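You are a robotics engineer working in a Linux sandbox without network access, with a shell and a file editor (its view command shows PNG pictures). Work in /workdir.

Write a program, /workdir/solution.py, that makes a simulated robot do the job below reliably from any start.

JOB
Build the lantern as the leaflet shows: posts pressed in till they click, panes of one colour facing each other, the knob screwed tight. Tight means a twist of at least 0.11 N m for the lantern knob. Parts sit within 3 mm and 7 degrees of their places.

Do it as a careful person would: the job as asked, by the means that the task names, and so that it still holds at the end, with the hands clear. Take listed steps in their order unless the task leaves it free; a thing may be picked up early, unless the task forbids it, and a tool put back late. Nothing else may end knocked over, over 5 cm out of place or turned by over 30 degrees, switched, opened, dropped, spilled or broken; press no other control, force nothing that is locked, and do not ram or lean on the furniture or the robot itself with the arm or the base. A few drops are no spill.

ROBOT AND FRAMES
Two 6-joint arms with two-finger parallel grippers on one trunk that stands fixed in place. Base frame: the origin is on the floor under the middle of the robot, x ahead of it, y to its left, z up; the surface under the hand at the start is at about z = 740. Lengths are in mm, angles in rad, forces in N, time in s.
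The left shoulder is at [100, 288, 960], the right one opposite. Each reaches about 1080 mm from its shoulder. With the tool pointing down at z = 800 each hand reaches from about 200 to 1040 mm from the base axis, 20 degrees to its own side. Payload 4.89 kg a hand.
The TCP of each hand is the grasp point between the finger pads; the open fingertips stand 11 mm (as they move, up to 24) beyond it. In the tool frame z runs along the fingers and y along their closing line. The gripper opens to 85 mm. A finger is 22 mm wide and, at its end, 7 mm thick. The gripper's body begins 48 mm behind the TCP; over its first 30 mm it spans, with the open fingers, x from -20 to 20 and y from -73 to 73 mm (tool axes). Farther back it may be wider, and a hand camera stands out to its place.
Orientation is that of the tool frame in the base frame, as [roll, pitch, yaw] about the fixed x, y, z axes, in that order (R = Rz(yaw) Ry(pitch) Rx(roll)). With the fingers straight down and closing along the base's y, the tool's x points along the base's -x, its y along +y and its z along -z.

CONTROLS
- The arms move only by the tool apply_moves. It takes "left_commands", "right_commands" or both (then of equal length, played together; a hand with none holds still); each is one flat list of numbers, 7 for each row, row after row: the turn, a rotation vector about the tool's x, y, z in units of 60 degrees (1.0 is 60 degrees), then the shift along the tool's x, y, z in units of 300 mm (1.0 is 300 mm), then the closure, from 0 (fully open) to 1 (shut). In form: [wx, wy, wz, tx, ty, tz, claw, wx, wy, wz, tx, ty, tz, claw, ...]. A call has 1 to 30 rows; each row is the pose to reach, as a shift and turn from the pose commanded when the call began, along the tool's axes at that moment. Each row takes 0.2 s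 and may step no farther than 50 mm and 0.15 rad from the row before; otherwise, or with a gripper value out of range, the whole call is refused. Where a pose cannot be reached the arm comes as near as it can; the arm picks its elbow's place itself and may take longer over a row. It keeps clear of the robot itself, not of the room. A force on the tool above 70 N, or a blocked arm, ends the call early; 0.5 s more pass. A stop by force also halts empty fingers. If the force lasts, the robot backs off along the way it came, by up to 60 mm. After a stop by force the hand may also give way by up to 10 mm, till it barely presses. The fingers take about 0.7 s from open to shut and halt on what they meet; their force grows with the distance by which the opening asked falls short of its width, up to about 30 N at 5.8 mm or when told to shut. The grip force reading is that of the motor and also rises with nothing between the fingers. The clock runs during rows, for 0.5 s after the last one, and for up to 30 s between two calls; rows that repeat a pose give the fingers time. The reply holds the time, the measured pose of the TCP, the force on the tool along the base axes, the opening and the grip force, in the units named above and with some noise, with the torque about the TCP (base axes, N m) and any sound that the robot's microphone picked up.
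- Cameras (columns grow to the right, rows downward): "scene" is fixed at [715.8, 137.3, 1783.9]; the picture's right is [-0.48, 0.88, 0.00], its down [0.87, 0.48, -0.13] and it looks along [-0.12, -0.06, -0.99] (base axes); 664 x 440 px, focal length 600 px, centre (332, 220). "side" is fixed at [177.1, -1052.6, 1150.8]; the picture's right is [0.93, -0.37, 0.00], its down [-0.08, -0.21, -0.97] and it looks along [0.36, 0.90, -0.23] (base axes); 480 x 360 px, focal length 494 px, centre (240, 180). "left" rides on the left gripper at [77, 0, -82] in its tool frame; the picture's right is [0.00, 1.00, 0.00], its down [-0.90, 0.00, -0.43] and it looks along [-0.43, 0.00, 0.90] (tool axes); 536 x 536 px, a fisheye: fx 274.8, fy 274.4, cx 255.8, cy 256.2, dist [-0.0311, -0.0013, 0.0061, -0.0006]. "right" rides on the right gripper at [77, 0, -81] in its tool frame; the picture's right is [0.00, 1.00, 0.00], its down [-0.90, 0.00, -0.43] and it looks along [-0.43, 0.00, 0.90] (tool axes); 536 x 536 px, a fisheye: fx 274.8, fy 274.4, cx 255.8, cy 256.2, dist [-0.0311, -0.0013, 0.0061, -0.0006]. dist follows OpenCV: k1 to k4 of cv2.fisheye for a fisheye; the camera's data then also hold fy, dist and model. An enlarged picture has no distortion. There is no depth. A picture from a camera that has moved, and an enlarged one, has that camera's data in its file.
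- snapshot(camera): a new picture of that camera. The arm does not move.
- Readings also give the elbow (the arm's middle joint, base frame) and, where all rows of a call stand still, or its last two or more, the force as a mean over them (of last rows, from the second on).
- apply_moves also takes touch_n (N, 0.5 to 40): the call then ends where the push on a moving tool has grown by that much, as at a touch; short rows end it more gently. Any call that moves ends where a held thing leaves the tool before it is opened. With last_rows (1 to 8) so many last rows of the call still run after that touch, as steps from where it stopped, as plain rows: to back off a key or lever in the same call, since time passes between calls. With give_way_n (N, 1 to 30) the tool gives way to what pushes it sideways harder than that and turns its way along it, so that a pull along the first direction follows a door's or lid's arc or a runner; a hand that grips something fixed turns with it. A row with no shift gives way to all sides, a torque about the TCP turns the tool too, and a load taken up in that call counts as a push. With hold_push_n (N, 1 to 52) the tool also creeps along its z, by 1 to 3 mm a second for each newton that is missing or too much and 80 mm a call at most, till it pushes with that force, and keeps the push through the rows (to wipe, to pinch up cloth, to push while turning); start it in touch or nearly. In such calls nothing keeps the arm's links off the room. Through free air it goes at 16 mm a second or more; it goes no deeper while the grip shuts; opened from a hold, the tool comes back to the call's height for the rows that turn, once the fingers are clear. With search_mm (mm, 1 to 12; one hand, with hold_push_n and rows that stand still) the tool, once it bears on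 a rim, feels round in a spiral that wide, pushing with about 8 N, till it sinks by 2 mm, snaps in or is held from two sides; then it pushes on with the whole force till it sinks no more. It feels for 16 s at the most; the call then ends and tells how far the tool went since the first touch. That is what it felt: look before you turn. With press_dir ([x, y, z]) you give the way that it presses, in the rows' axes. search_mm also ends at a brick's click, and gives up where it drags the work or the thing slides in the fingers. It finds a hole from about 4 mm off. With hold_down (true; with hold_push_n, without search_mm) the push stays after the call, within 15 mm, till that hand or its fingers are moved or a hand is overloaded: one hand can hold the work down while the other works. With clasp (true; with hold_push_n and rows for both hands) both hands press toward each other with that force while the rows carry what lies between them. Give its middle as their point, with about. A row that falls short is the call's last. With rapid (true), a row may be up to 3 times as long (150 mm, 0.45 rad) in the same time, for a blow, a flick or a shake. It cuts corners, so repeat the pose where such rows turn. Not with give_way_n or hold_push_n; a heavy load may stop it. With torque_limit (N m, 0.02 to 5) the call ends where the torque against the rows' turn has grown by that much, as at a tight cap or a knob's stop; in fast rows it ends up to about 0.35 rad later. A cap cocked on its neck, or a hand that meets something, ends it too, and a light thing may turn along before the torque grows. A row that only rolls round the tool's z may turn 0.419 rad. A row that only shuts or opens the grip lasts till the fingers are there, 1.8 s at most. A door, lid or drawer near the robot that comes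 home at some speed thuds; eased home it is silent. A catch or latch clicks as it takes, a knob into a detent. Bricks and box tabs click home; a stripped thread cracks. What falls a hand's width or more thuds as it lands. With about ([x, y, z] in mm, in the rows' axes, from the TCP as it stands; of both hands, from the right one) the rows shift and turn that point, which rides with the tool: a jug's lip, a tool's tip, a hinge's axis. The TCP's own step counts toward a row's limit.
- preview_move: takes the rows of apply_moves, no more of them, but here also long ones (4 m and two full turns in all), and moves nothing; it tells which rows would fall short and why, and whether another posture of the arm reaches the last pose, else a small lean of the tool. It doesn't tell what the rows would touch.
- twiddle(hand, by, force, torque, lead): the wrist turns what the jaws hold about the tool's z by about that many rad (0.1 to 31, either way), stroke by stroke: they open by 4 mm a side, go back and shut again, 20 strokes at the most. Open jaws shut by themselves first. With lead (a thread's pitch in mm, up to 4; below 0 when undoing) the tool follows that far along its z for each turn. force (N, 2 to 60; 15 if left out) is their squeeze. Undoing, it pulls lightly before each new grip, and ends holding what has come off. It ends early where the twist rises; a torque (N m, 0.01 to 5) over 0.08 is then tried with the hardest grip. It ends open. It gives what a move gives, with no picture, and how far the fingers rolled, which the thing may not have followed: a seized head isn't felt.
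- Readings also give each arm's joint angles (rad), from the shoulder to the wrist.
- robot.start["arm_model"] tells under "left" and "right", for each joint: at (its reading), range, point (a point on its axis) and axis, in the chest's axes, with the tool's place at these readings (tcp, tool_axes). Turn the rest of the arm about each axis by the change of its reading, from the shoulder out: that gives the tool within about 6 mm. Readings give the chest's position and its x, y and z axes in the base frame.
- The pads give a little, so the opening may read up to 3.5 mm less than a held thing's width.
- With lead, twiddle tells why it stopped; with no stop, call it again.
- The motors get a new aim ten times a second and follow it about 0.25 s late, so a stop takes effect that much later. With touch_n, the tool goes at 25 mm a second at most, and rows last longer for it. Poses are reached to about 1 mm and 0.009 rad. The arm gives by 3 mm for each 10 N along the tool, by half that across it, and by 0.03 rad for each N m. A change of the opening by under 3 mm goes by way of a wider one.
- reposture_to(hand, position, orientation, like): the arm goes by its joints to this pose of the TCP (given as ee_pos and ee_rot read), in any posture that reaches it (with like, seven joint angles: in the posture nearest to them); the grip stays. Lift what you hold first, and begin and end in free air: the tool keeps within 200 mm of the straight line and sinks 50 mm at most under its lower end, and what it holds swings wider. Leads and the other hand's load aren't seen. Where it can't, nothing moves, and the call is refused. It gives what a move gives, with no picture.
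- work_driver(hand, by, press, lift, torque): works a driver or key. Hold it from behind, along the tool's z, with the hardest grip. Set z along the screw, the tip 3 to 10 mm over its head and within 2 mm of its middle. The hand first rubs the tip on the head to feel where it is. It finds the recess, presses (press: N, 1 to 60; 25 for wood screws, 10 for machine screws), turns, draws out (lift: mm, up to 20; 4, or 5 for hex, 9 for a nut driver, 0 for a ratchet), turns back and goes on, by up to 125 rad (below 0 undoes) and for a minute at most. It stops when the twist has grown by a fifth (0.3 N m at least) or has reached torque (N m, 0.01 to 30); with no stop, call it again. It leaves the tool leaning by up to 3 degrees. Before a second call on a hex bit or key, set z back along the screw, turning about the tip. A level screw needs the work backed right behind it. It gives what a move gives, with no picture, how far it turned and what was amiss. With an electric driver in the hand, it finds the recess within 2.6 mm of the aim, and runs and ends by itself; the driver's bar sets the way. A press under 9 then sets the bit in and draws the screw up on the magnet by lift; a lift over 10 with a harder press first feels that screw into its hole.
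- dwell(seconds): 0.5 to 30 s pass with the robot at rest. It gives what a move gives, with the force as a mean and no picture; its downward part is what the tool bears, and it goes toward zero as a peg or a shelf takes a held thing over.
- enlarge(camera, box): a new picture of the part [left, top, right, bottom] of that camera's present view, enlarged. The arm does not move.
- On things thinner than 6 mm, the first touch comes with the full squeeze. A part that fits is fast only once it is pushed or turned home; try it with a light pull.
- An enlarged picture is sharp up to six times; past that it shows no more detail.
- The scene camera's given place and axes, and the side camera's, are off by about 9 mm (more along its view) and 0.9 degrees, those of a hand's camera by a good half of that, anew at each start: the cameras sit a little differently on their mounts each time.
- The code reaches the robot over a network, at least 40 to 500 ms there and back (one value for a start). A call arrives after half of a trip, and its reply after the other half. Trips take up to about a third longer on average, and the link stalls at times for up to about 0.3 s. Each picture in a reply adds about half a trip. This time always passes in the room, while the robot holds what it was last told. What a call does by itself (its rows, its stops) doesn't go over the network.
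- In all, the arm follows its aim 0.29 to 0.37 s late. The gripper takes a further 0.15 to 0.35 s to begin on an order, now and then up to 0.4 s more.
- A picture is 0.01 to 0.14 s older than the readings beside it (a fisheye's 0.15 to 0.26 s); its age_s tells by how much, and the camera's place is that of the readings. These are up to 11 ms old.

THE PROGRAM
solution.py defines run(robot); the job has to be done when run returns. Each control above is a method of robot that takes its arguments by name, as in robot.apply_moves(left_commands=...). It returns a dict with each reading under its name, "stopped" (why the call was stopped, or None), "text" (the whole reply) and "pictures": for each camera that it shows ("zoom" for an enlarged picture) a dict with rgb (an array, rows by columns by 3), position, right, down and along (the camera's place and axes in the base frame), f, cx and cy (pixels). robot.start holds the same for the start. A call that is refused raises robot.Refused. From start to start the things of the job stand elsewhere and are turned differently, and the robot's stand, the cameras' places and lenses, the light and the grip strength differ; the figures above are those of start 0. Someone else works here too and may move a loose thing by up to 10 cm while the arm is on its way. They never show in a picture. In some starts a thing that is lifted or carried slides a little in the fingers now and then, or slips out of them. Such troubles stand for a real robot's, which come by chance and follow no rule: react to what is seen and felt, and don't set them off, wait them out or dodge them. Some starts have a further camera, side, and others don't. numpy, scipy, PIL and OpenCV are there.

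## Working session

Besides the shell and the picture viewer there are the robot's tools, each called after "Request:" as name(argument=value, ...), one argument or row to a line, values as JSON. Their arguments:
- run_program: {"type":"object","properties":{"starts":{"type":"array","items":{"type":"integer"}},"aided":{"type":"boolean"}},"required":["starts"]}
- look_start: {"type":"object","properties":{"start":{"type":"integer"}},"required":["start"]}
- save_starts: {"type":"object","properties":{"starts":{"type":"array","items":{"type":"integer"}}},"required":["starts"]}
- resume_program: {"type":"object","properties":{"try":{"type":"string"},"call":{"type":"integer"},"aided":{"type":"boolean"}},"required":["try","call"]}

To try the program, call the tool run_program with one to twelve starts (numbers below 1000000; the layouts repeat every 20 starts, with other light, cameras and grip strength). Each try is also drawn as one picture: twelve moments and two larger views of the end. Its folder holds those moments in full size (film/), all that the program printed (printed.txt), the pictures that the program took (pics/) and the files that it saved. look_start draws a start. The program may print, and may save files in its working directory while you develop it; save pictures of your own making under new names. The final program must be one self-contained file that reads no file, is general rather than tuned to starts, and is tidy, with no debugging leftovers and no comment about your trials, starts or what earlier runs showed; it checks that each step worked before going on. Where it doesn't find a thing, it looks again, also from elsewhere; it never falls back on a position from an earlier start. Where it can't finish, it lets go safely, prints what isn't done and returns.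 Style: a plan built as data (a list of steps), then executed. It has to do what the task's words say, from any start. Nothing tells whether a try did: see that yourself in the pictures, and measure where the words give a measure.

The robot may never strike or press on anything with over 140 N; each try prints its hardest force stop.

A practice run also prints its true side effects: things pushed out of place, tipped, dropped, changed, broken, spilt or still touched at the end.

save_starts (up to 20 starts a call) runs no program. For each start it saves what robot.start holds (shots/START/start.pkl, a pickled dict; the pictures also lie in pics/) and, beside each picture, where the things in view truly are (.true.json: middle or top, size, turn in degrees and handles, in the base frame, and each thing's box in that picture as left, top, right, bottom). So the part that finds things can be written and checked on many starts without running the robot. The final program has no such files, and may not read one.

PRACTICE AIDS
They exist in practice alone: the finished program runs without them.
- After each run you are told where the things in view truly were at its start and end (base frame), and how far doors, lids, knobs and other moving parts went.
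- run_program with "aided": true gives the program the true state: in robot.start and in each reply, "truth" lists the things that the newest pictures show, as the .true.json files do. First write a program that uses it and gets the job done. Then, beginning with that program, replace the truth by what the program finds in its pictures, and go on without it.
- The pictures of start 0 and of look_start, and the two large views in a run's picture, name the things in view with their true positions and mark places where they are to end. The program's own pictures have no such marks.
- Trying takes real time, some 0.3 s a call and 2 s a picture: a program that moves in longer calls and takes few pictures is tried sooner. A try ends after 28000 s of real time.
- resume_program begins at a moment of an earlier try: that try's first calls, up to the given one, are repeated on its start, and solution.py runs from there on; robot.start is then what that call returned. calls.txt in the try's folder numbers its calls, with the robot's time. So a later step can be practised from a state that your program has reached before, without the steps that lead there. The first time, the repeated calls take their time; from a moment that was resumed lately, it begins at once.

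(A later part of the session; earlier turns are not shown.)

```bash
cd /workdir; sed -n 128,200p src/e_builder.py; cat src/c_vision.py
```

```text
            pose, agreement = search([view], BASE, self.base, 30, 1.5, count=1)[0]
            if agreement < 0.15:
                self.find_base()
                raise Trouble("the base is not where it was seen")
            sights.append((view, BASE.edges))
        base, correction = self.base, Pose()
        for reach in (25, 6):
            cameras = [view.camera * correction for view, _ in sights]
            x, agreement = adjust(sights, lambda x: [camera.nudged(x[:6]).inverse() * base.nudged(x[6:])
                                                     for camera in cameras],
                                  [6, 6, 8, 0.015, 0.015, 0.015, 15, 15, 0, 0, 0, 0.05], reach)
            base, correction = base.nudged(x[6:]), correction.nudged(x[:6])
        if agreement < 0.65:
            self.find_base()
            raise Trouble(f"the {hand.side} camera's views of the base disagree")
        hand.correction, self.base = hand.correction * correction, base

    def survey(self, kinds=KINDS, index=0, ruled_out=()):
        """Looks over the table with both hands and notes where the things of these kinds are."""
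        views = []
        for hand in sorted(self.hands, key=lambda hand: hand is not self.hand):
            self.use(hand)
            views += [self.lookout(*spot) for spot in LOOKOUTS[index]]
        for kind in kinds:
            taken = [footprint(part, pose) for part, pose in self.things() if kind not in (part, part.rack)]
            taken = np.concatenate(taken + [[pose.p] for pose in ruled_out])
            found = [(pose, score * (1 if np.hypot(*(taken - pose.p)[:, :2].T).min() > 10 else 0.3))
                     for pose, score in self.scan(views, kind)]
            pose, score = max(found, key=lambda result: result[1])
            for part in (part for part in LOOSE_PARTS if kind in (part, part.rack)):
                self.sightings[part] = [] if score < 0.15 else self.slots(views, part, pose) if part.rack else [pose]
            if kind not in LOOSE_PARTS and score >= 0.15:
                self.racks[kind] = pose
        self.map_clutter(views)

    def slots(self, views, part, rack):
        """The places in the rack where the part may stand, those that show its colour first."""
        rack = Pose(rack.p, spin(nearest(rack.yaw, np.pi)))
        poses = [rack * Pose([x, 0, part.foot], spin(0 if part is POST else QUARTER)) for x in SLOTS]
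        top = np.outer(np.linspace(-0.6, 0.6, 7), part.solid.max(0) * [1, 0, 0]) + 90 * UP

        def shows_colour(pose):
            return np.concatenate([[0], *(view.sample(part.edges[0].tint, pose(top)) for view in views)]).mean()

        return sorted(poses, key=lambda pose: -min(shows_colour(pose), 0.5))

    def map_clutter(self, views):
        """Notes the places that look like neither bare table nor a known thing."""
        known = [surroundings(part, pose, 8) for part, pose in self.things()]
        xs, ys = np.arange(220, 960, 6.0), np.arange(-560, 560, 6.0)
        odd, bare = np.zeros((2, len(xs), len(ys)), bool)
        for view in views:
            view = view.without(known)
            colours, seen = view.flat(view.rgb, xs, ys, TABLE + 10)
            plain = (np.ptp(colours, axis=2) < 0.2 * colours.max(2)) & (colours.max(2) > 0.5)
            odd, bare = odd | (seen > 0) & ~plain, bare | (seen > 0) & plain
        rows, columns = np.nonzero(odd & ~bare)
        self.clutter = np.c_[xs[rows], ys[columns], np.full(len(rows), TABLE + 38)]

    def lantern_sights(self, view, with_load=True):
        """The edges of the lantern that are fit to measure it by, each with the view that masks what hides them."""
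        hand, members = self.hand, [(BASE, Pose())] + self.built
        if hand.load and with_load:
            view = view.without([surroundings(hand.load, hand.tool * hand.hold, 2),
                                 surroundings(hand.load, (hand.tool * hand.hold).shifted(-12 * UP), 2)])
        parts = [part for part, _ in members]
        shown = members[parts.index(FRAME):] if FRAME in parts else [m for m in members if m[0] in (BASE, POST)]
        sights = []
        for part, place in shown:
            hiding = [surroundings(other, self.base * spot, 1.5 + 3 * (other is BASE)) for other, spot in members
                      if spot is not place and (spot.p[2] + other.height > place.p[2] + part.height + 1
                                                or other is BASE and part is FRAME)]
            sights.append((view.without(hiding), placed(pin(110, 119) if part is POST else part.edges, place)))
# ---------------------------------------------------------------- vision

def camera_pose(picture):
    u, _, v = np.linalg.svd(np.array([picture[key] for key in ("right", "down", "along")]).T)
    return Pose(picture["position"], u @ v)


def pixels(lens, points):
    """Pixel coordinates of points given in the camera's frame."""
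    x, y, z = np.moveaxis(points, -1, 0)
    if lens.get("dist") is None:
        scale = 1 / np.maximum(z, 1.0)
    else:
        radius = np.hypot(x, y) + 1e-9
        angle = np.arctan2(radius, z)
        scale = angle * (1 + sum(k * angle ** (2 * i + 2) for i, k in enumerate(lens["dist"]))) / radius
    return np.stack([lens["cx"] + lens["f"] * x * scale, lens["cy"] + lens.get("fy", lens["f"]) * y * scale], -1)


class View:
    """A picture with the camera's pose, its colour measures and the regions that are hidden."""

    def __init__(self, picture, camera, white):
        self.lens, self.camera = picture, camera
        self.rgb = (picture["rgb"] / white).astype(np.float32)
        self.clear = np.zeros(self.rgb.shape[:2], np.uint8)
        self.clear[3:-3, 3:-3] = 1
        if picture.get("dist") is not None:
            rows, columns = np.indices(self.clear.shape)
            self.clear[np.hypot(columns - picture["cx"], rows - picture["cy"]) > 280] = 0
        self.tints = {}

    def tint(self, name):
        if name not in self.tints:
            r, g, b = cv2.split(cv2.GaussianBlur(self.rgb, (0, 0), 0.6))
            self.tints[name] = TINTS[name](r, g, b, r + g + b + 0.2)
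        return self.tints[name]

    def project(self, points):
        return pixels(self.lens, self.camera.inverse()(points))

    def without(self, solids):
        """The same view with the regions covered by these convex solids (world points) marked hidden."""
        view = copy.copy(self)
        view.clear = self.clear.copy()
        for corners in solids:
            hull = cv2.convexHull(np.clip(self.project(corners), -9000, 9000).astype(np.int32))
            cv2.fillConvexPoly(view.clear, hull, 0)
        return view

    def shows(self, uv):
        return map_coordinates(self.clear, [uv[..., 1], uv[..., 0]], order=0) > 0

    def sample(self, tint, points):
        """The colour measure, between 0 and 1, at those of the world points that are in view."""
        uv = self.project(points)
        return np.clip(map_coordinates(self.tint(tint), uv[self.shows(uv)].T[::-1], order=1), 0, 1)

    def flat(self, image, xs, ys, z):
        """The image resampled on a level grid at height z, and where that grid is in view."""
        uv = self.project(np.stack([*np.meshgrid(xs, ys, indexing="ij"), np.full((len(xs), len(ys)), z)], -1))
        uv = uv.astype(np.float32)
        return cv2.remap(image, uv, None, cv2.INTER_LINEAR), cv2.remap(self.clear, uv, None, cv2.INTER_NEAREST)


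def candidates(view, edges, centre, radius, yaws, cell, count=3):
    """The likeliest upright poses of an outline within the radius round the centre, best first."""
    pad = int(max(np.hypot(*edge.points[:, :2].T).max() for edge in edges) / cell) + 4
    steps = np.arange(-int(radius / cell) - pad, int(radius / cell) + pad + 1) * cell
    xs, ys, size = centre[0] + steps, centre[1] + steps, len(steps) - 2 * pad
    slopes, scores = {}, np.zeros((len(yaws), size, size), np.float32)
    for edge in edges:
        for point, outward in list(zip(edge.points, edge.outward))[::2]:
            key = edge.tint, round(point[2] / cell)
            if key not in slopes:
                level, seen = view.flat(np.clip(view.tint(edge.tint), 0, 1), xs, ys, centre[2] + point[2])
                level = cv2.GaussianBlur(level, (0, 0), 1.0)
                slopes[key] = [-slope * seen for slope in np.gradient(level)]
            for score, yaw in zip(scores, yaws):
                c, s = np.cos(yaw), np.sin(yaw)
                i, j = (pad + round(v / cell) for v in (c * point[0] - s * point[1], s * point[0] + c * point[1]))
                for slope, share in zip(slopes[key], (c * outward[0] - s * outward[1], s * outward[0] + c * outward[1])):
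                    score += np.float32(share) * slope[i:i + size, j:j + size]
    best, found = scores.max(0), []
    for _ in range(count):
        i, j = np.unravel_index(best.argmax(), best.shape)
        found.append(Pose([xs[pad + i], ys[pad + j], centre[2]], spin(yaws[scores[:, i, j].argmax()])))
        cv2.circle(best, (int(j), int(i)), 6, -1.0, -1)
    return found


def match(view, edges, pose, reach):
    """Looks across each visible edge point for the colour step; pose is the part's in the camera's frame.

    Gives the points, the steps' pixels, the normals in mm per pixel, and the steps' strengths.
    """
    eye, rows = pose.inverse().p, [(np.zeros((0, 3)), np.zeros((0, 2)), np.zeros((0, 2)), np.zeros(0))]
    for tint in sorted({edge.tint for edge in edges}):
        shown = []
        for edge in (edge for edge in edges if edge.tint == tint):
            ray = eye - edge.points
            slant = (ray * edge.outward).sum(1) / np.linalg.norm(ray, axis=1)
            keep = (slant > edge.slant[0]) & (slant < edge.slant[1]) & (edge.front is None or ray @ edge.front > 0)
            shown.append(np.stack([edge.points, edge.along, edge.outward], 1)[keep])
        points, along, outward = np.concatenate(shown).transpose(1, 0, 2)
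        uv = pixels(view.lens, pose(points))
        tangent = pixels(view.lens, pose(points + 0.1 * along)) - uv
        tangent /= np.linalg.norm(tangent, axis=1, keepdims=True)
        normal = tangent[:, ::-1] * [1, -1]
        normal *= np.sign(((pixels(view.lens, pose(points + 0.1 * outward)) - uv) * normal).sum(1))[:, None]
        keep = view.shows(uv - 3 * normal) & view.shows(uv + 3 * normal)
        if not keep.any():
            continue
        points, uv, tangent, normal = points[keep], uv[keep], tangent[keep], normal[keep]
        scale = np.linalg.norm(eye - points, axis=1) / view.lens["f"]
        if view.lens.get("dist") is None:
            scale *= pose(points)[:, 2] / np.linalg.norm(eye - points, axis=1)
        span = np.maximum(reach / scale, 2.0)[:, None]
        offsets = np.arange(-int(span.max()) - 5, int(span.max()) + 5.1, 0.5)
        spots = uv[:, None, None] + offsets[:, None, None] * normal[:, None, None] \
            + np.arange(-1.5, 2)[:, None] * tangent[:, None, None]
        profile = map_coordinates(view.tint(tint), [spots[..., 1], spots[..., 0]], order=1, mode="nearest").mean(2)
        drop = -9 * gaussian_filter1d(profile, 2.0, axis=1, order=1)
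        peaks = (drop >= np.roll(drop, 1, 1)) & (drop >= np.roll(drop, -1, 1)) & (abs(offsets) <= span)
        merit = np.where(peaks, np.minimum(drop, 1.5) * (1 - 0.5 * (offsets / span) ** 2), 0)
        each, i = np.arange(len(uv)), np.clip(merit.argmax(1), 1, len(offsets) - 2)
        before, peak, after = drop[each, i - 1], drop[each, i], drop[each, i + 1]
        offset = offsets[i] + np.clip(0.25 * (before - after) / np.minimum(before - 2 * peak + after, -1e-6), -0.5, 0.5)
        strength = np.clip((peak - 0.1) / 0.3, 0, 1) * (merit[each, i] > 0)
        rows.append((points, uv + offset[:, None] * normal, normal * scale[:, None], strength))
    return [np.concatenate(column) for column in zip(*rows)]


def adjust(sights, poses_for, spread, reach):
    """Finds the numbers x, expected near 0 with the given spread, that lay the edges on the pictures.

    Each sight is a view with edges; poses_for(x) gives the pose of the edges in each view's camera frame.
    Also gives the share of the edge points that agree.
    """
    spread = np.array(spread, float)
    x, free, agreement = np.zeros(len(spread)), np.flatnonzero(spread), 0.0
    for span in (reach, max(reach / 2, 1.0), max(reach / 4, 1.0), 1.0):
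        matches = [match(view, edges, pose, span) for (view, edges), pose in zip(sights, poses_for(x))]

        def misses(x):
            return np.concatenate([((pixels(view.lens, pose(points)) - spots) * normals).sum(1) for
                                   (view, _), pose, (points, spots, normals, _) in zip(sights, poses_for(x), matches)])

        strength = np.concatenate([m[3] for m in matches])
        pixel = np.concatenate([np.linalg.norm(m[2], axis=1) for m in matches])
        start, miss = x.copy(), misses(x)
        slope = np.array([(misses(x + 1e-3 * spread * (np.arange(len(x)) == k)) - miss) / 1e-3 for k in free]).T
        for width in (span, span / 2, span / 3, span / 4):
            left = miss + slope @ ((x - start)[free] / spread[free])
            weight = strength / (1 + (left / np.maximum(width, 0.5 * pixel)) ** 2) ** 2 / 0.3 ** 2
            step = np.linalg.solve(slope.T * weight @ slope + np.eye(len(free)),
                                   -slope.T @ (weight * left) - x[free] / spread[free])
            x[free] += step * spread[free]
        agreement = (strength * np.exp(-0.5 * (misses(x) / np.maximum(0.4, 0.7 * pixel)) ** 2)).sum() / max(len(miss), 12)
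    return x, float(agreement)


def fit(sights, guess, spread, reach=4.0, pivot=(0, 0, 0)):
    """The pose near the guess that fits the sights, and the share of the outline that agrees."""
    seen = [view.camera.inverse() * guess for view, _ in sights]
    x, agreement = adjust(sights, lambda x: [pose.nudged(x, pivot) for pose in seen], spread, reach)
    return guess.nudged(x, pivot), agreement


def colour_share(views, part, pose):
    """How well the part's patches show their colours if it has this pose, from 0 to 1."""
    shares = [np.concatenate([view.sample(tint, pose(points)) for view in views]) - wanted
              for points, tint, wanted in part.patches]
    return float(np.prod([min(1.0, 1.2 - abs(share.mean())) if len(share) else 0.7 for share in shares]))


def search(views, part, guess, radius, cell, any_turn=False, count=3):
    """Upright poses of the part round the guess, each with how well it explains the views, best first."""
    if not part.period:
        turns = np.zeros(1)
    elif any_turn:
        turns = np.arange(-part.period / 2, part.period / 2, 0.07)
    else:
        turns = np.zeros(1) if part is POST else np.arange(-3, 4) * 0.04
    spread, found = [4, 4, 0, part.lean, 0, 0.05 if len(turns) > 1 else 0], []
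    for view in views:
        for pose in candidates(view, part.edges, guess.p, radius, guess.yaw + turns, cell, count):
            if all(apart(pose.p, other.p) > cell for other, _ in found):
                pose, agreement = fit([(each, part.edges) for each in views], pose, spread, 2 + cell)
                found.append((pose, agreement * colour_share(views, part, pose)))
    return sorted(found, key=lambda result: -result[1])
```

```bash
cd /workdir; for s in 42 53 56; do echo == $s; sed -n '/screw the knob/,$p' runs/019_start$s/log.txt | cut -c1-260 | head -50; done
```

```text
== 42
screw the knob tight (#320 t=608.5)
  look left v90 q0.90 [484.8 30.2 740.0 y-20.1] true(-0.8 +0.8 +0.0 y+17.1 t0)
  took v91 q0.85 [485.4 29.6 740.0 y-20.1] w 26.6 hold [-0.30 0.00 32.9 r[0. 0. 0.]]
  hold v92 q0.50 [-0.10 -0.01 34.1 r[0.  0.2 0. ]] true(-1.0 -0.4 +1.5 y+16.1 t0)
  lantern v93 q0.64 [668.2 34.2 740.0 y8.8] moved 0.8 true(-0.2 +0.8 +0.0 y+0.2 t0) 
      #336 638.8 apply_moves [668.7, 34.3, 958.1] F [0.0, 1.2, 0.6] w 26.6 ['touch']
  lowered True [ 0.8  0.3 -1. ] true(-0.2 -0.2 +0.0 y+16.2 t0)
      #337 twiddle [668.8, 35.5, 955.7] [3.14, 0.009, 0.152] T [-0.01, -0.03, 0.0] w 39.2 None ['fingers rolled: 18.85', 'strokes: 7']
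      #339 twiddle [668.1, 34.1, 954.2] [-3.128, 0.009, 1.76] T [-0.02, 0.01, -0.01] w 39.7 it turns too hard, or the strokes slip, at about 0.32 N m ['fingers rolled: 19.478', 'strokes: 9', 'stopped: it turns too hard, or the strokes slip, at about 0.32 N m']
      wiggled to [668.2  34.3 954.4]
      #343 796.8 apply_moves [668.4, 34.4, 954.2] F [0.0, 0.9, 0.3] w 26.3 ['stopped in row 3 (left hand): the torque grew by the amount asked; the commanded pose is now the mea']
      wiggled to [668.4  34.4 954.2]
!! twist on the knob: -0.06 N m
      #349 twiddle [668.5, 34.8, 954.5] [-3.138, -0.01, -2.992] T [-0.02, 0.01, 0.01] w 40.4 it turns too hard, or the strokes slip, at about 0.35 N m ['fingers rolled: 0.489', 'strokes: 3', 'stopped: it turns too hard, or the strokes slip, at about 0.35 N m']
      wiggled to [668.5  35.  954.5]
      #353 830.0 apply_moves [669.0, 34.9, 954.2] F [0.2, 0.3, 0.5] w 27.1 ['stopped in row 3 (left hand): the torque grew by the amount asked; the commanded pose is now the mea']
      wiggled to [669.   34.9 954.2]
!! twist on the knob: -0.07 N m
      #359 twiddle [668.8, 34.9, 954.1] [-3.131, -0.007, 2.445] T [0.02, -0.03, 0.0] w 40.3 it turns too hard, or the strokes slip, at about 0.33 N m ['fingers rolled: 4.433', 'strokes: 7', 'stopped: it turns too hard, or the strokes slip, at about 0.33 N m']
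      wiggled to [668.8  35.3 953.8]
      #363 892.7 apply_moves [669.0, 35.3, 953.7] F [-0.1, 1.1, -0.6] w 26.4 ['stopped in row 3 (left hand): the torque grew by the amount asked; the commanded pose is now the mea']
      wiggled to [669.   35.3 953.7]
!! twist on the knob: -0.01 N m
      #369 twiddle [668.9, 34.9, 954.2] [-3.135, -0.004, 2.479] T [-0.01, 0.01, -0.02] w 39.3 it turns too hard, or the strokes slip, at about 0.34 N m ['fingers rolled: 4.433', 'strokes: 7', 'stopped: it turns too hard, or the strokes slip, at about 0.34 N m'
      wiggled to [668.9  34.9 954.5]
      #373 954.3 apply_moves [669.0, 35.1, 954.3] F [-0.4, 2.2, 1.0] w 26.3 ['stopped in row 3 (left hand): the torque grew by the amount asked; the commanded pose is now the mea']
      wiggled to [669.   35.1 954.3]
!! twist on the knob: -0.08 N m
      #379 twiddle [668.2, 34.8, 954.5] [3.141, -0.009, -2.7] T [0.03, 0.03, -0.03] w 39.6 it turns too hard, or the strokes slip, at about 0.40 N m ['fingers rolled: 1.204', 'strokes: 4', 'stopped: it turns too hard, or the strokes slip, at about 0.40 N m']
      wiggled to [668.3  34.8 954.5]
      #383 998.8 apply_moves [668.7, 34.5, 954.3] F [-0.8, 0.0, -0.2] w 27.0 ['stopped in row 3 (left hand): the torque grew by the amount asked; the commanded pose is now the mea']
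      wiggled to [668.7  34.5 954.3]
!! twist on the knob: -0.04 N m
      #389 twiddle [668.4, 34.8, 954.2] [-3.141, -0.014, -3.02] T [-0.02, 0.03, 0.0] w 40.3 it turns too hard, or the strokes slip, at about 0.35 N m ['fingers rolled: 0.471', 'strokes: 3', 'stopped: it turns too hard, or the strokes slip, at about 0.35 N m']
      wiggled to [668.3  34.6 954.1]
      #393 1031.8 apply_moves [668.8, 34.5, 953.9] F [0.1, 0.1, 0.2] w 26.3 ['stopped in row 3 (left hand): the torque grew by the amount asked; the commanded pose is now the mea']
      wiggled to [668.8  34.5 953.9]
!! twist on the knob: -0.01 N m
      #399 twiddle [668.9, 34.8, 953.8] [3.14, -0.009, -3.021] T [0.01, -0.03, -0.01] w 39.6 it turns too hard, or the strokes slip, at about 0.34 N m ['fingers rolled: 0.489', 'strokes: 3', 'stopped: it turns too hard, or the strokes slip, at about 0.34 N m']
      wiggled to [669.   34.9 954. ]
      #403 1065.1 apply_moves [669.5, 35.0, 953.8] F [0.5, 1.0, 0.2] w 26.4 ['stopped in row 3 (left hand): the torque grew by the amount asked; the commanded pose is now the mea']
      wiggled to [669.5  35.  953.8]
!! twist on the knob: -0.03 N m
      #409 twiddle [669.2, 34.9, 957.5] [-3.141, 0.002, -0.801] T [-0.02, -0.01, -0.03] w 39.4 None ['fingers rolled: -11.188', 'strokes: 6']
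      #411 twiddle [669.4, 35.2, 961.5] [3.142, -0.005, -0.953] T [0.01, 0.01, 0.0] w 40.7 None ['fingers rolled: -14.137', 'strokes: 6']
      #413 twiddle [668.5, 35.1, 966.3] [-3.128, 0.0, -0.949] T [-0.01, -0.01, -0.02] w 41.0 None ['fingers rolled: -14.137', 'strokes: 6']
!! screw the knob tight: the knob does not screw down
  hold v94 q0.83 [-0.21 -0.17 36.3 r[ 0.   0.1 -0. ]] true(-0.9 +1.1 +0.4 y+33.9 t0)
      #419 1283.2 apply_moves [485.5, 28.8, 820.1] F [0.4, 0.1, -1.8] w 25.9 ['touch']
  hold v95 q0.11 [-0.21 -0.17 36.3 r[ 0.   0.1 -0. ]] true(-2.2 +0.7 +13.0 y+33.9 t0)
== 53
screw the knob tight (#311 t=527.5)
  look right v91 q0.93 [540.2 -214.4 740.0 y-0.0] true(-1.2 +0.4 +0.0 y-29.0 t0)
  took v92 q0.88 [540.9 -214.3 740.0 y-0.0] w 26.8 hold [-0.19 -0.00 33.2 r[0. 0. 0.]]
  hold v93 q0.86 [-0.46 -0.13 33.5 r[ 0.  -0.1  0. ]] true(-2.7 -0.6 +0.5 y-29.3 t1)
  lantern v94 q0.77 [732.6 -1.4 740.0 y18.4] moved 0.1 true(-0.6 +0.4 +0.0 y-0.4 t0) 
      #325 553.3 apply_moves [732.5, -0.7, 958.4] F [-0.5, -0.1, 0.8] w 26.8 ['touch']
  lowered True [ 0.2  0.7 -0.1] true(-1.6 +0.4 +0.0 y-29.4 t0)
      #326 twiddle [731.5, -0.7, 956.7] [3.133, -0.007, 0.845] T [-0.03, -0.01, 0.02] w 40.3 None ['fingers rolled: 18.326', 'strokes: 7']
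      #328 twiddle [731.5, -0.9, 956.0] [-3.136, 0.01, 2.662] T [0.03, 0.01, -0.02] w 40.1 it turns too hard, or the strokes slip, at about 0.38 N m ['fingers rolled: 19.67', 'strokes: 9', 'stopped: it turns too hard, or the strokes slip, at about 0.38 N m']
      wiggled to [731.5  -1.  956. ]
      #332 714.0 apply_moves [731.7, -1.0, 955.6] F [-0.4, -0.2, 0.5] w 26.8 ['stopped in row 3 (right hand): the torque grew by the amount asked; the commanded pose is now the me']
      wiggled to [731.7  -1.  955.6]
!! twist on the knob: -0.16 N m
      #338 twiddle [731.7, -1.0, 954.5] [-3.135, -0.012, -1.649] T [0.02, -0.02, 0.01] w 41.1 it turns too hard, or the strokes slip, at about 0.38 N m ['fingers rolled: 0.908', 'strokes: 4', 'stopped: it turns too hard, or the strokes slip, at about 0.38 N m'
      wiggled to [731.8  -1.  954.6]
      #342 756.5 apply_moves [731.7, -0.8, 953.4] F [1.0, 0.7, 0.4] w 26.3 ['stopped in row 5 (right hand): the torque grew by the amount asked; the commanded pose is now the me']
      wiggled to [731.7  -0.8 953.4]
!! twist on the knob: -0.10 N m
      #348 twiddle [732.1, -0.8, 953.7] [-3.133, -0.005, -2.443] T [0.0, 0.02, 0.03] w 39.5 it turns too hard, or the strokes slip, at about 0.43 N m ['fingers rolled: 0.559', 'strokes: 3', 'stopped: it turns too hard, or the strokes slip, at about 0.43 N m']
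      wiggled to [732.   -0.7 953.6]
      #352 788.7 apply_moves [731.9, -0.7, 953.2] F [-2.0, -0.4, 0.4] w 27.0 ['stopped in row 3 (right hand): the torque grew by the amount asked; the commanded pose is now the me']
      wiggled to [731.9  -0.7 953.2]
!! twist on the knob: -0.17 N m
      #358 twiddle [731.8, -0.3, 953.6] [-3.138, -0.014, -1.656] T [0.02, 0.0, 0.01] w 40.6 it turns too hard, or the strokes slip, at about 0.41 N m ['fingers rolled: 0.908', 'strokes: 4', 'stopped: it turns too hard, or the strokes slip, at about 0.41 N m']
      wiggled to [731.9  -0.3 953.6]
      #362 831.1 apply_moves [732.0, 0.1, 952.3] F [0.6, -0.2, 0.0] w 26.3 ['stopped in row 6 (right hand): the torque grew by the amount asked; the commanded pose is now the me']
      wiggled to [732.    0.1 952.3]
!! twist on the knob: -0.17 N m
      #368 twiddle [732.5, -0.1, 952.6] [-3.133, -0.007, -2.449] T [-0.03, 0.01, 0.02] w 39.7 it turns too hard, or the strokes slip, at about 0.49 N m ['fingers rolled: 0.559', 'strokes: 3', 'stopped: it turns too hard, or the strokes slip, at about 0.49 N m'
      wiggled to [732.3  -0.1 952.8]
      #372 862.9 apply_moves [732.3, -0.2, 952.2] F [-0.7, 0.1, 0.7] w 26.9 ['stopped in row 3 (right hand): the torque grew by the amount asked; the commanded pose is now the me']
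      wiggled to [732.3  -0.2 952.2]
!! twist on the knob: -0.17 N m
      #378 twiddle [731.5, 0.5, 952.7] [-3.14, -0.014, -1.677] T [-0.01, 0.0, 0.02] w 39.7 it turns too hard, or the strokes slip, at about 0.45 N m ['fingers rolled: 0.89', 'strokes: 4', 'stopped: it turns too hard, or the strokes slip, at about 0.45 N m']
      wiggled to [731.6   0.5 952.9]
      #382 905.4 apply_moves [731.7, 0.6, 952.5] F [0.2, 0.7, 0.3] w 26.9 ['stopped in row 3 (right hand): the torque grew by the amount asked; the commanded pose is now the me']
      wiggled to [731.7   0.6 952.5]
!! twist on the knob: -0.16 N m
      #388 twiddle [732.4, 0.5, 953.1] [-3.134, -0.012, -2.101] T [0.02, -0.02, -0.05] w 40.9 it turns too hard, or the strokes slip, at about 0.44 N m ['fingers rolled: 0.314', 'strokes: 3', 'stopped: it turns too hard, or the strokes slip, at about 0.44 N m'
      wiggled to [732.2   0.5 953.3]
      #392 936.6 apply_moves [731.8, 1.0, 952.8] F [-2.5, 0.4, 0.4] w 27.0 ['stopped in row 3 (right hand): the torque grew by the amount asked; the commanded pose is now the me']
      wiggled to [731.8   1.  952.8]
!! twist on the knob: -0.14 N m
      #398 twiddle [731.5, -1.7, 959.1] [3.138, -0.012, -0.023] T [-0.01, -0.02, -0.03] w 39.9 None ['fingers rolled: -14.312', 'strokes: 6']
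      #400 twiddle [731.4, -1.8, 962.6] [-3.14, -0.009, -0.19] T [0.01, -0.01, 0.0] w 40.6 None ['fingers rolled: -14.137', 'strokes: 6']
      #402 twiddle [730.5, -2.8, 965.0] [-3.14, -0.005, -0.188] T [-0.04, 0.01, 0.05] w 40.7 None ['fingers rolled: -14.137', 'strokes: 6']
!! screw the knob tight: the knob does not screw down
  hold v95 q0.74 [-0.56 -0.17 34.3 r[ 0.  -0.2 -0. ]] true(-1.0 -0.1 -0.8 y-15.1 t0)
      #408 1159.1 apply_moves [541.5, -214.5, 818.3] F [0.6, -0.1, -1.7] w 26.0 ['touch']
  hold v96 q0.08 [-0.56 -0.17 34.3 r[ 0.  -0.2 -0. ]] true(-1.5 +0.4 +12.8 y-11.1 t0)
== 56
screw the knob tight (#306 t=504.4)
  look right v87 q0.95 [452.7 -171.0 740.0 y20.1] true(+0.3 +1.0 +0.0 y-15.1 t0)
  took v88 q0.79 [453.2 -171.2 740.0 y20.1] w 26.4 hold [0.04 -0.00 32.5 r[0. 0. 0.]]
  hold v89 q0.62 [-0.00 -0.04 33.2 r[ 0. -0. -0.]] true(+1.1 +0.1 +1.0 y-14.2 t0)
  lantern v90 q0.72 [732.8 -8.6 740.0 y-40.8] moved 0.1 true(+2.2 +1.6 +0.0 y-0.2 t0) 
      #322 530.3 apply_moves [732.7, -7.2, 957.9] F [1.5, 1.2, -0.6] w 26.4 ['touch']
  lowered True [ 0.2  1.4 -0.3] true(+0.2 +1.6 +0.0 y-14.2 t0)
      #323 twiddle [733.4, -7.1, 957.1] [3.135, -0.009, 0.868] T [-0.01, 0.04, 0.0] w 39.1 None ['fingers rolled: 18.85', 'strokes: 7']
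      #325 twiddle [733.5, -7.3, 953.6] [-3.14, 0.019, 2.64] T [0.0, -0.02, 0.02] w 40.3 it turns too hard, or the strokes slip, at about 0.37 N m ['fingers rolled: 19.67', 'strokes: 9', 'stopped: it turns too hard, or the strokes slip, at about 0.37 N m']
      wiggled to [733.3  -7.2 953.7]
      #329 689.2 apply_moves [733.2, -7.3, 953.4] F [-0.7, -0.6, -0.1] w 26.8 ['stopped in row 3 (right hand): the torque grew by the amount asked; the commanded pose is now the me']
      wiggled to [733.2  -7.3 953.4]
!! twist on the knob: -0.15 N m
      #335 twiddle [733.3, -6.9, 953.2] [-3.129, 0.0, -2.19] T [-0.01, -0.01, -0.01] w 40.4 it turns too hard, or the strokes slip, at about 0.38 N m ['fingers rolled: 0.436', 'strokes: 3', 'stopped: it turns too hard, or the strokes slip, at about 0.38 N m']
      wiggled to [733.7  -6.3 953.5]
      #339 720.7 apply_moves [733.4, -6.2, 953.0] F [-0.5, 0.8, 0.0] w 26.6 ['stopped in row 3 (right hand): the torque grew by the amount asked; the commanded pose is now the me']
      wiggled to [733.4  -6.2 953. ]
!! twist on the knob: -0.18 N m
      #345 twiddle [733.7, -6.1, 953.1] [-3.135, -0.005, -2.103] T [0.03, 0.01, 0.03] w 40.5 it turns too hard, or the strokes slip, at about 0.40 N m ['fingers rolled: 0.314', 'strokes: 3', 'stopped: it turns too hard, or the strokes slip, at about 0.40 N m']
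      wiggled to [733.5  -6.1 953. ]
      #349 753.1 apply_moves [733.5, -6.2, 952.5] F [-0.9, -0.7, 1.3] w 26.8 ['stopped in row 3 (right hand): the torque grew by the amount asked; the commanded pose is now the me']
      wiggled to [733.5  -6.2 952.5]
!! twist on the knob: -0.17 N m
      #355 twiddle [733.5, -6.2, 952.6] [-3.133, -0.012, -1.768] T [-0.02, 0.02, -0.01] w 39.4 it turns too hard, or the strokes slip, at about 0.36 N m ['fingers rolled: 1.012', 'strokes: 4', 'stopped: it turns too hard, or the strokes slip, at about 0.36 N m
      wiggled to [733.5  -6.1 952.7]
      #359 793.9 apply_moves [733.4, -6.0, 952.3] F [-0.2, 0.3, 0.1] w 27.1 ['stopped in row 3 (right hand): the torque grew by the amount asked; the commanded pose is now the me']
      wiggled to [733.4  -6.  952.3]
!! twist on the knob: -0.17 N m
      #365 twiddle [733.4, -6.3, 952.5] [-3.135, -0.009, -2.187] T [-0.02, -0.02, 0.03] w 40.4 it turns too hard, or the strokes slip, at about 0.34 N m ['fingers rolled: 0.436', 'strokes: 3', 'stopped: it turns too hard, or the strokes slip, at about 0.34 N m
      wiggled to [733.2  -6.4 953. ]
      #369 826.3 apply_moves [733.3, -6.3, 952.6] F [-0.4, -0.5, 0.7] w 26.7 ['stopped in row 3 (right hand): the torque grew by the amount asked; the commanded pose is now the me']
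      wiggled to [733.3  -6.3 952.6]
!! twist on the knob: -0.18 N m
      #375 twiddle [733.2, -6.3, 953.1] [-3.14, -0.012, -1.794] T [-0.03, -0.01, -0.02] w 39.2 it turns too hard, or the strokes slip, at about 0.37 N m ['fingers rolled: 1.012', 'strokes: 4', 'stopped: it turns too hard, or the strokes slip, at about 0.37 N m
      wiggled to [733.3  -6.3 953.1]
      #379 869.7 apply_moves [733.6, -6.0, 951.8] F [1.0, 0.9, 1.5] w 26.4 ['stopped in row 7 (right hand): the torque grew by the amount asked; the commanded pose is now the me']
      wiggled to [733.6  -6.  951.8]
!! twist on the knob: -0.17 N m
      #385 twiddle [734.2, -5.8, 952.1] [-3.138, -0.011, -2.494] T [0.01, 0.0, -0.02] w 39.1 it turns too hard, or the strokes slip, at about 0.52 N m ['fingers rolled: 0.559', 'strokes: 3', 'stopped: it turns too hard, or the strokes slip, at about 0.52 N m']
      wiggled to [734.2  -6.7 951.8]
      #389 900.8 apply_moves [733.9, -6.8, 951.5] F [-0.9, 0.2, 1.2] w 27.0 ['stopped in row 3 (right hand): the torque grew by the amount asked; the commanded pose is now the me']
      wiggled to [733.9  -6.8 951.5]
!! twist on the knob: -0.09 N m
      #395 twiddle [733.3, -6.9, 957.4] [3.133, -0.004, -0.185] T [0.03, -0.01, 0.0] w 40.2 None ['fingers rolled: -14.137', 'strokes: 6']
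      #397 twiddle [734.1, -7.4, 963.1] [3.14, -0.003, -0.195] T [0.02, -0.01, 0.0] w 40.4 None ['fingers rolled: -14.137', 'strokes: 6']
      #399 twiddle [733.6, -8.4, 966.1] [-3.136, 0.007, -0.194] T [-0.02, 0.02, 0.01] w 40.9 None ['fingers rolled: -14.137', 'strokes: 6']
!! screw the knob tight: the knob does not screw down
  hold v91 q0.63 [0.07 -0.06 38.1 r[0. 0. 0.]] true(+0.1 -0.2 +1.4 y-11.2 t0)
      #405 1134.2 apply_moves [455.5, -170.8, 811.4] F [0.9, -0.1, 1.6] w 26.0 ['touch']
  hold v92 q0.14 [0.07 -0.06 38.1 r[0. 0. 0.]] true(-1.0 -0.3 +20.6 y-11.1 t0)
```

```bash
cd /workdir; ls runs/016_start43 runs/018_start41 runs/017_start41; for s in 43 45 47 52 57 58; do echo == $s; sed -n '/screw the knob/,$p' runs/016_start$s/log.txt | cut -c1-260 | tail -9; done; ls w
```

```text
runs/016_start43:
calls.txt
film
film.png
log.txt
pics
printed.txt
solution.py
views.pkl

runs/017_start41:
calls.txt
film
film.png
log.txt
pics
printed.txt
solution.py

runs/018_start41:
calls.txt
film
film.png
log.txt
pics
printed.txt
solution.py
== 43
      #299 644.6 apply_moves [727.0, 74.3, 958.0] F [0.3, 0.5, 0.6] w 26.9 ['touch']
  lowered True [ 0.7 -0.2 -0.1] true(-0.4 -1.1 +0.0 y-19.8 t0)
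      #300 twiddle [726.8, 74.8, 955.0] [-3.135, -0.007, 0.286] T [-0.03, 0.02, 0.0] w 39.0 None ['fingers rolled: 19.024', 'strokes: 7']
      #301 twiddle [726.3, 75.1, 955.1] [3.133, 0.0, 0.292] T [-0.01, 0.01, 0.03] w 40.3 None ['fingers rolled: 15.708', 'strokes: 6']
      #302 twiddle [726.4, 75.3, 954.7] [3.133, 0.005, 1.344] T [0.0, -0.03, 0.03] w 39.2 the twist at the wrist rose to the torque asked for ['fingers rolled: 2.234', 'strokes: 3', 'stopped: the twist at the wrist rose to the torque asked for']
  lantern v97 q0.57 [726.3 74.8 740.0 y25.4] moved 1.1 true(+0.7 +0.2 +0.0 y+0.6 t0)
  confirm v98 q0.93 [ 0.2 -0.7] true(-0.3 +0.2 +0.0 y-18.4 t0)
take the hands away (#307 t=809.1)
!! The lantern is built.
== 45
      #315 573.2 apply_moves [627.8, 36.5, 957.9] F [1.7, -0.4, 0.7] w 26.3 ['touch']
  lowered True [ 1.   0.1 -0.4] true(-0.4 +1.0 +0.0 y+37.0 t0)
      #316 twiddle [626.9, 37.3, 956.2] [3.133, 0.0, 0.11] T [-0.01, -0.02, -0.01] w 40.7 None ['fingers rolled: 18.151', 'strokes: 7']
      #317 twiddle [627.0, 36.3, 955.2] [-3.141, 0.002, 0.108] T [-0.01, 0.02, -0.03] w 39.7 None ['fingers rolled: 15.708', 'strokes: 6']
      #318 twiddle [626.3, 36.7, 954.6] [3.14, -0.012, 2.365] T [-0.05, 0.0, 0.01] w 40.5 the twist at the wrist rose to the torque asked for ['fingers rolled: 3.613', 'strokes: 4', 'stopped: the twist at the wrist rose to the torque asked for']
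  lantern v95 q0.64 [627.6 35.1 740.0 y-33.8] moved 0.9 true(-0.6 +0.9 +0.0 y-0.2 t0)
  confirm v96 q0.94 [ 0.5 -0.4] true(-0.6 +0.9 +0.0 y+44.8 t0)
take the hands away (#323 t=742.1)
!! The lantern is built.
== 47
      #312 529.0 apply_moves [334.0, 249.2, 958.3] F [-0.4, -0.5, 0.4] w 26.9 ['touch']
  lowered True [ 1.1 -0.2 -0.9] true(-0.3 -0.5 +0.0 y-41.0 t0)
      #313 twiddle [334.8, 249.5, 955.6] [-3.142, 0.0, 0.448] T [-0.03, -0.03, -0.01] w 40.4 None ['fingers rolled: 18.5', 'strokes: 7']
      #314 twiddle [334.1, 249.7, 953.8] [3.128, 0.009, 0.45] T [-0.03, -0.02, 0.02] w 39.1 None ['fingers rolled: 15.708', 'strokes: 6']
      #315 twiddle [334.7, 250.1, 953.9] [-3.12, -0.002, 3.117] T [0.03, 0.0, 0.01] w 40.3 the twist at the wrist rose to the torque asked for ['fingers rolled: 3.176', 'strokes: 4', 'stopped: the twist at the wrist rose to the torque asked for']
  lantern v96 q0.57 [335.5 249.9 740.0 y6.9] moved 1.2 true(-0.5 +0.1 +0.0 y-0.9 t0)
  confirm v97 q0.93 [ 0.9 -0.1] true(-0.5 +0.1 +0.0 y-38.9 t0)
take the hands away (#320 t=695.4)
!! The lantern is built.
== 52
      #322 593.0 apply_moves [476.7, -73.4, 958.0] F [0.2, 0.0, 0.2] w 26.7 ['touch']
  lowered True [ 0.5 -0.4  0.5] true(-0.3 -0.2 +0.0 y+4.3 t0)
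      #323 twiddle [475.5, -73.3, 956.6] [3.14, 0.003, 0.864] T [-0.04, -0.04, 0.02] w 39.1 None ['fingers rolled: 17.802', 'strokes: 7']
      #324 twiddle [476.6, -73.8, 955.4] [-3.128, 0.0, 1.031] T [-0.01, -0.01, -0.04] w 39.3 None ['fingers rolled: 15.533', 'strokes: 6']
      #325 twiddle [476.9, -74.0, 955.0] [3.129, -0.005, -2.447] T [-0.02, 0.0, 0.0] w 39.3 the twist at the wrist rose to the torque asked for ['fingers rolled: 4.189', 'strokes: 4', 'stopped: the twist at the wrist rose to the torque asked for']
  lantern v98 q0.66 [477.2 -74.1 740.0 y-10.2] moved 1.5 true(-0.2 +0.1 +0.0 y-1.8 t0)
  confirm v99 q0.94 [0.7 0.9] true(-0.2 +0.1 +0.0 y+7.2 t0)
take the hands away (#330 t=760.0)
!! The lantern is built.
== 57
!! Not done: slide in the second green pane, facing it; lay the frame on the posts; set the hood into the frame; screw the knob tight
== 58
      #303 510.9 apply_moves [341.6, -87.3, 958.0] F [-0.7, 0.2, 0.6] w 26.6 ['touch']
  lowered True [ 0.7 -0.6 -1.4] true(-1.0 -0.4 +0.0 y+28.2 t0)
      #304 twiddle [341.9, -86.1, 956.8] [-3.133, -0.002, 1.141] T [0.01, 0.01, 0.0] w 39.0 None ['fingers rolled: 17.628', 'strokes: 7']
      #305 twiddle [342.2, -86.9, 957.2] [3.14, -0.007, 1.135] T [-0.01, 0.01, 0.01] w 39.6 None ['fingers rolled: 15.708', 'strokes: 6']
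      #306 twiddle [341.9, -86.1, 957.6] [-3.142, 0.014, -2.398] T [0.0, 0.0, 0.05] w 40.1 the twist at the wrist rose to the torque asked for ['fingers rolled: 4.102', 'strokes: 4', 'stopped: the twist at the wrist rose to the torque asked for']
  lantern v92 q0.66 [342.3 -87.1 740.0 y-5.1] moved 0.5 true(-1.3 +0.1 +0.0 y-0.9 t0)
  confirm v93 q0.94 [0.7 0.7] true(-1.3 +0.1 +0.0 y+32.1 t0)
take the hands away (#311 t=678.6)
!! The lantern is built.
a.png
b.png
bench.py
cal0.pkl
cat.py
core.py
devtail.py
ed.py
errs.py
exp_servo.py
explib.py
explib2.py
final.py
gather.py
geo.py
m_scene0.png
m_scene1.png
m_scene2.png
m_scene3.png
m_survey.py
meas.py
mk.sh
mont.py
play.py
show.py
slides.py
t1.py
t2.py
t3.py
t4.py
t5.py
t6.py
t7.py
t8.py
vt.py
```

```bash
cd /workdir; cat runs/017_start41/printed.txt | cut -c1-250 | tail -60; echo; cat runs/018_start41/printed.txt | cut -c1-250 | tail -60; grep -il "crack" runs/*/log.txt runs/*/calls.txt | head
```

```text
(no output)
```

```bash
cd /workdir; ls -la runs/017_start41 runs/018_start41; cat runs/017_start41/log.txt 2>/dev/null | head; tail -30 runs/017_start41/calls.txt | cut -c1-220; tail -50 runs/018_start41/solution.py; cat runs/018_start41/printed.txt | head -80
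```

```text
runs/017_start41:
total 1544
drwxr-xr-x  4 agent agent    4096 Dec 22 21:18 .
drwxr-xr-x 70 agent agent    4096 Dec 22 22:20 ..
-rw-r--r--  1 agent agent    9631 Jan  1  1970 calls.txt
drwxr-xr-x  2 agent agent    4096 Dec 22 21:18 film
-rw-r--r--  1 agent agent 1541596 Jan  1  1970 film.png
-rw-r--r--  1 agent agent    3165 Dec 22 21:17 log.txt
drwxr-xr-x  2 agent agent    4096 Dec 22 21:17 pics
-rw-r--r--  1 agent agent       0 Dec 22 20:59 printed.txt
-rw-r--r--  1 agent agent    1310 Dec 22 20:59 solution.py

runs/018_start41:
total 1224
drwxr-xr-x  4 agent agent    4096 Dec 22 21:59 .
drwxr-xr-x 70 agent agent    4096 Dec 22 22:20 ..
-rw-r--r--  1 agent agent    9538 Jan  1  1970 calls.txt
drwxr-xr-x  2 agent agent    4096 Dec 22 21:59 film
-rw-r--r--  1 agent agent 1213562 Jan  1  1970 film.png
-rw-r--r--  1 agent agent    3449 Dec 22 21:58 log.txt
drwxr-xr-x  2 agent agent    4096 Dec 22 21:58 pics
-rw-r--r--  1 agent agent       0 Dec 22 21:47 printed.txt
-rw-r--r--  1 agent agent    1457 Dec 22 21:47 solution.py
shut yaw 0.131 Tz 0.0 [0.01, 0.0, 0.01, 0.03] Fz -0.2 w 26.8 None [] [('base', 77.0), ('frame', 76.0), ('hood', -104.0), ('knob', 160.0)]
run yaw -0.223 Tz 0.0 [0.02, 0.04, 0.01, 0.04] Fz 0.6 w 26.8 None [] [('base', 77.0), ('frame', 76.0), ('hood', -105.0), ('knob', 139.0)]
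run yaw -0.231 Tz 0.03 [0.04, 0.03, 0.02, 0.07] Fz 2.9 w 26.8 None [] [('base', 77.0), ('frame', 76.0), ('hood', -104.0), ('knob', 139.0)]
run yaw -0.239 Tz 0.02 [0.04, 0.05, 0.0, 0.01] Fz 3.6 w 26.8 None [] [('base', 77.0), ('frame', 77.0), ('hood', -103.0), ('knob', 138.0)]
run yaw -0.237 Tz 0.02 [0.02, 0.03, 0.04, 0.04] Fz 4.2 w 26.8 None [] [('base', 77.0), ('frame', 77.0), ('hood', -103.0), ('knob', 138.0)]
run yaw -0.246 Tz 0.04 [0.0, 0.0, 0.03, 0.02] Fz 3.2 w 26.8 None [] [('base', 77.0), ('frame', 77.0), ('hood', -103.0), ('knob', 138.0)]
step yaw -0.253 Tz 0.02 [0.02, 0.04, 0.05, 0.04] Fz 4.2 w 26.8 None [] 
step yaw -0.26 Tz 0.0 [0.0, 0.0, 0.06, 0.03] Fz 5.0 w 26.8 None [] 
step yaw -0.267 Tz 0.05 [0.02, 0.01, 0.02, 0.01] Fz 6.0 w 26.8 None [] [('base', 76.0), ('frame', 76.0), ('hood', -104.0), ('knob', 137.0)]
step yaw -0.274 Tz 0.0 [-0.02, -0.02, -0.06, -0.01] Fz 5.8 w 26.8 None [] 
432 854.7 s dwell
433 855.9 s dwell
434 857.1 s dwell
435 858.8 s apply_moves
436 859.9 s dwell
437 861.1 s dwell
438 862.3 s dwell
439 863.5 s dwell
440 863.6 s snapshot
441 865.4 s apply_moves
442 866.7 s dwell
443 867.9 s dwell
444 869.0 s dwell
445 870.2 s dwell
446 871.9 s apply_moves
447 873.1 s dwell
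448 874.2 s dwell
449 875.4 s dwell
450 876.6 s dwell
451 878.3 s apply_moves
452 879.5 s dwell
453 880.6 s dwell
454 881.8 s dwell
455 883.0 s dwell
456 884.6 s apply_moves
457 885.8 s dwell
458 887.0 s dwell
459 888.2 s dwell
460 889.4 s dwell
461 889.6 s snapshot
import numpy as np
def run(robot):
    H='left' if robot.start['left_ee_pos'][2]<1000 else 'right'
    L=open('log.txt','w')
    def mv(angles,claw=1,**o):
        rows=[]
        for a in angles: rows+=[0,0,a/(np.pi/3),0,0,0,claw]
        return robot.apply_moves(**{H+'_commands':rows},**o)
    def show(tag,r,snap=False):
        T=[robot.dwell(seconds=0.5)[H+'_ft_torque'][2] for _ in range(4)]
        x=''
        if snap:
            t=robot.snapshot(camera=H)['truth']; x=[(u['name'][8:],u['yaw']) for u in t if u['name'] in('lantern base','lantern knob','lantern hood','lantern frame')]
        print(tag,'yaw',r[H+'_ee_rot'][2],'j7',r[H+'_joint angles'][6],'Tz',r[H+'_ft_torque'][2],'%.3f'%np.mean(T),r[H+'_ee_pos'],'Fz',r[H+'_wrist_force'][2],'w',r[H+'_gripper_width'],str(r['stopped'])[:30],[l for l in r['text'].split('\n') if 'heard' in l],x,file=L,flush=True)
    print(robot.start[H+'_joint angles'],file=L)
    mv(np.arange(1,11)*-0.3,claw=0.5)
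    show('shut',mv([0]),True)
    for k in range(4):
        r=mv(np.arange(1,26)*0.04,torque_limit=0.07); show('run',r,True)
        if r['stopped']: break
    for k in range(10): show('step',mv([.01,.02,.03,.03,.03]),k%3==2)
    show('push',mv([0]*5,hold_push_n=15))
    for k in range(6):
        r=mv([.01,.02,.02,.02],hold_push_n=15); show('pstep',r,k%3==2)
        if abs(r[H+'_ft_torque'][2])>0.3: break
    for k in range(8): show('back',mv([-.01,-.02,-.02,-.02],hold_push_n=15),k%4==3)
```

```bash
cd /workdir; cat runs/019_start53/printed.txt | head -30; grep -n "" runs/019_start53/calls.txt | sed -n 322,345p | cut -c1-240; cat w/explib2.py
```

```text
set the dish into the ring: the dish is not between the fingers
twist on the knob: -0.16 N m
twist on the knob: -0.10 N m
twist on the knob: -0.17 N m
twist on the knob: -0.17 N m
twist on the knob: -0.17 N m
twist on the knob: -0.16 N m
twist on the knob: -0.14 N m
screw the knob tight: the knob does not screw down
screw the knob tight: the knob is not in sight
screw the knob tight: the knob is not in sight
screw the knob tight: the knob is not in sight
Not done: screw the knob tight
322:322 548.2 s enlarge
323:323 549.3 s apply_moves
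324:324 551.9 s apply_moves
325:325 553.3 s apply_moves
326:326 619.2 s twiddle
327:327 622.2 s apply_moves
328:328 707.3 s twiddle
329:329 709.3 s apply_moves
330:330 711.5 s apply_moves
331:331 712.9 s apply_moves
332:332 714.0 s apply_moves
333:333 715.1 s dwell
334:334 716.2 s dwell
335:335 717.4 s dwell
336:336 718.5 s dwell
337:337 719.6 s dwell
338:338 749.0 s twiddle
339:339 750.6 s apply_moves
340:340 752.6 s apply_moves
341:341 754.0 s apply_moves
342:342 756.5 s apply_moves
343:343 757.6 s dwell
344:344 758.7 s dwell
345:345 759.9 s dwell
class Arm2(Arm):
    def __init__(s,robot,hand):
        Arm.__init__(s,robot,hand); s.pc=s.p.copy(); s.Rc=s.R.copy()
    def move(s,p,R=None,step=45,claw=None,hold=0,**k):
        if claw is not None: s.claw=claw
        R=s.Rc if R is None else R; p=np.array(p,float)
        d=s.Rc.T@(p-s.pc); w=Rot.from_matrix(s.Rc.T@R).as_rotvec()
        n=int(max(1,np.ceil(np.linalg.norm(d)/step),np.ceil(np.linalg.norm(w)/0.14)))
        if n+hold>30:
            s.move(s.pc+(p-s.pc)/2,s.Rc@Rot.from_rotvec(w/2).as_matrix(),step,**k)
            if s.last['stopped']: return s.last
            return s.move(p,R,step,hold=hold,**k)
        rows=[[*(w*i/n/(np.pi/3)),*(d*i/n/300),s.claw] for i in range(1,n+1)]
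        rows+=[rows[-1]]*hold
        r=s.call(rows,**k)
        if r['stopped'] or 'give_way_n' in k or 'hold_push_n' in k:
            s.pc=s.p.copy(); s.Rc=R if np.linalg.norm(w)<.02 else s.R.copy()
        else:
            s.pc=p; s.Rc=R@Rot.from_rotvec(.15*Rot.from_matrix(R.T@s.R).as_rotvec()).as_matrix()
        return r
    def fine(s,p,R,pt=0,n=3):
        p=np.array(p,float); s.move(p+[0,0,2],R); want=p+R@[0,0,pt]
        for i in range(n):
            e=s.p+s.R@[0,0,pt]-want
            if np.hypot(*e[:2])<.45: break
            s.move(s.pc-[e[0]*.8,e[1]*.8,.7])
```

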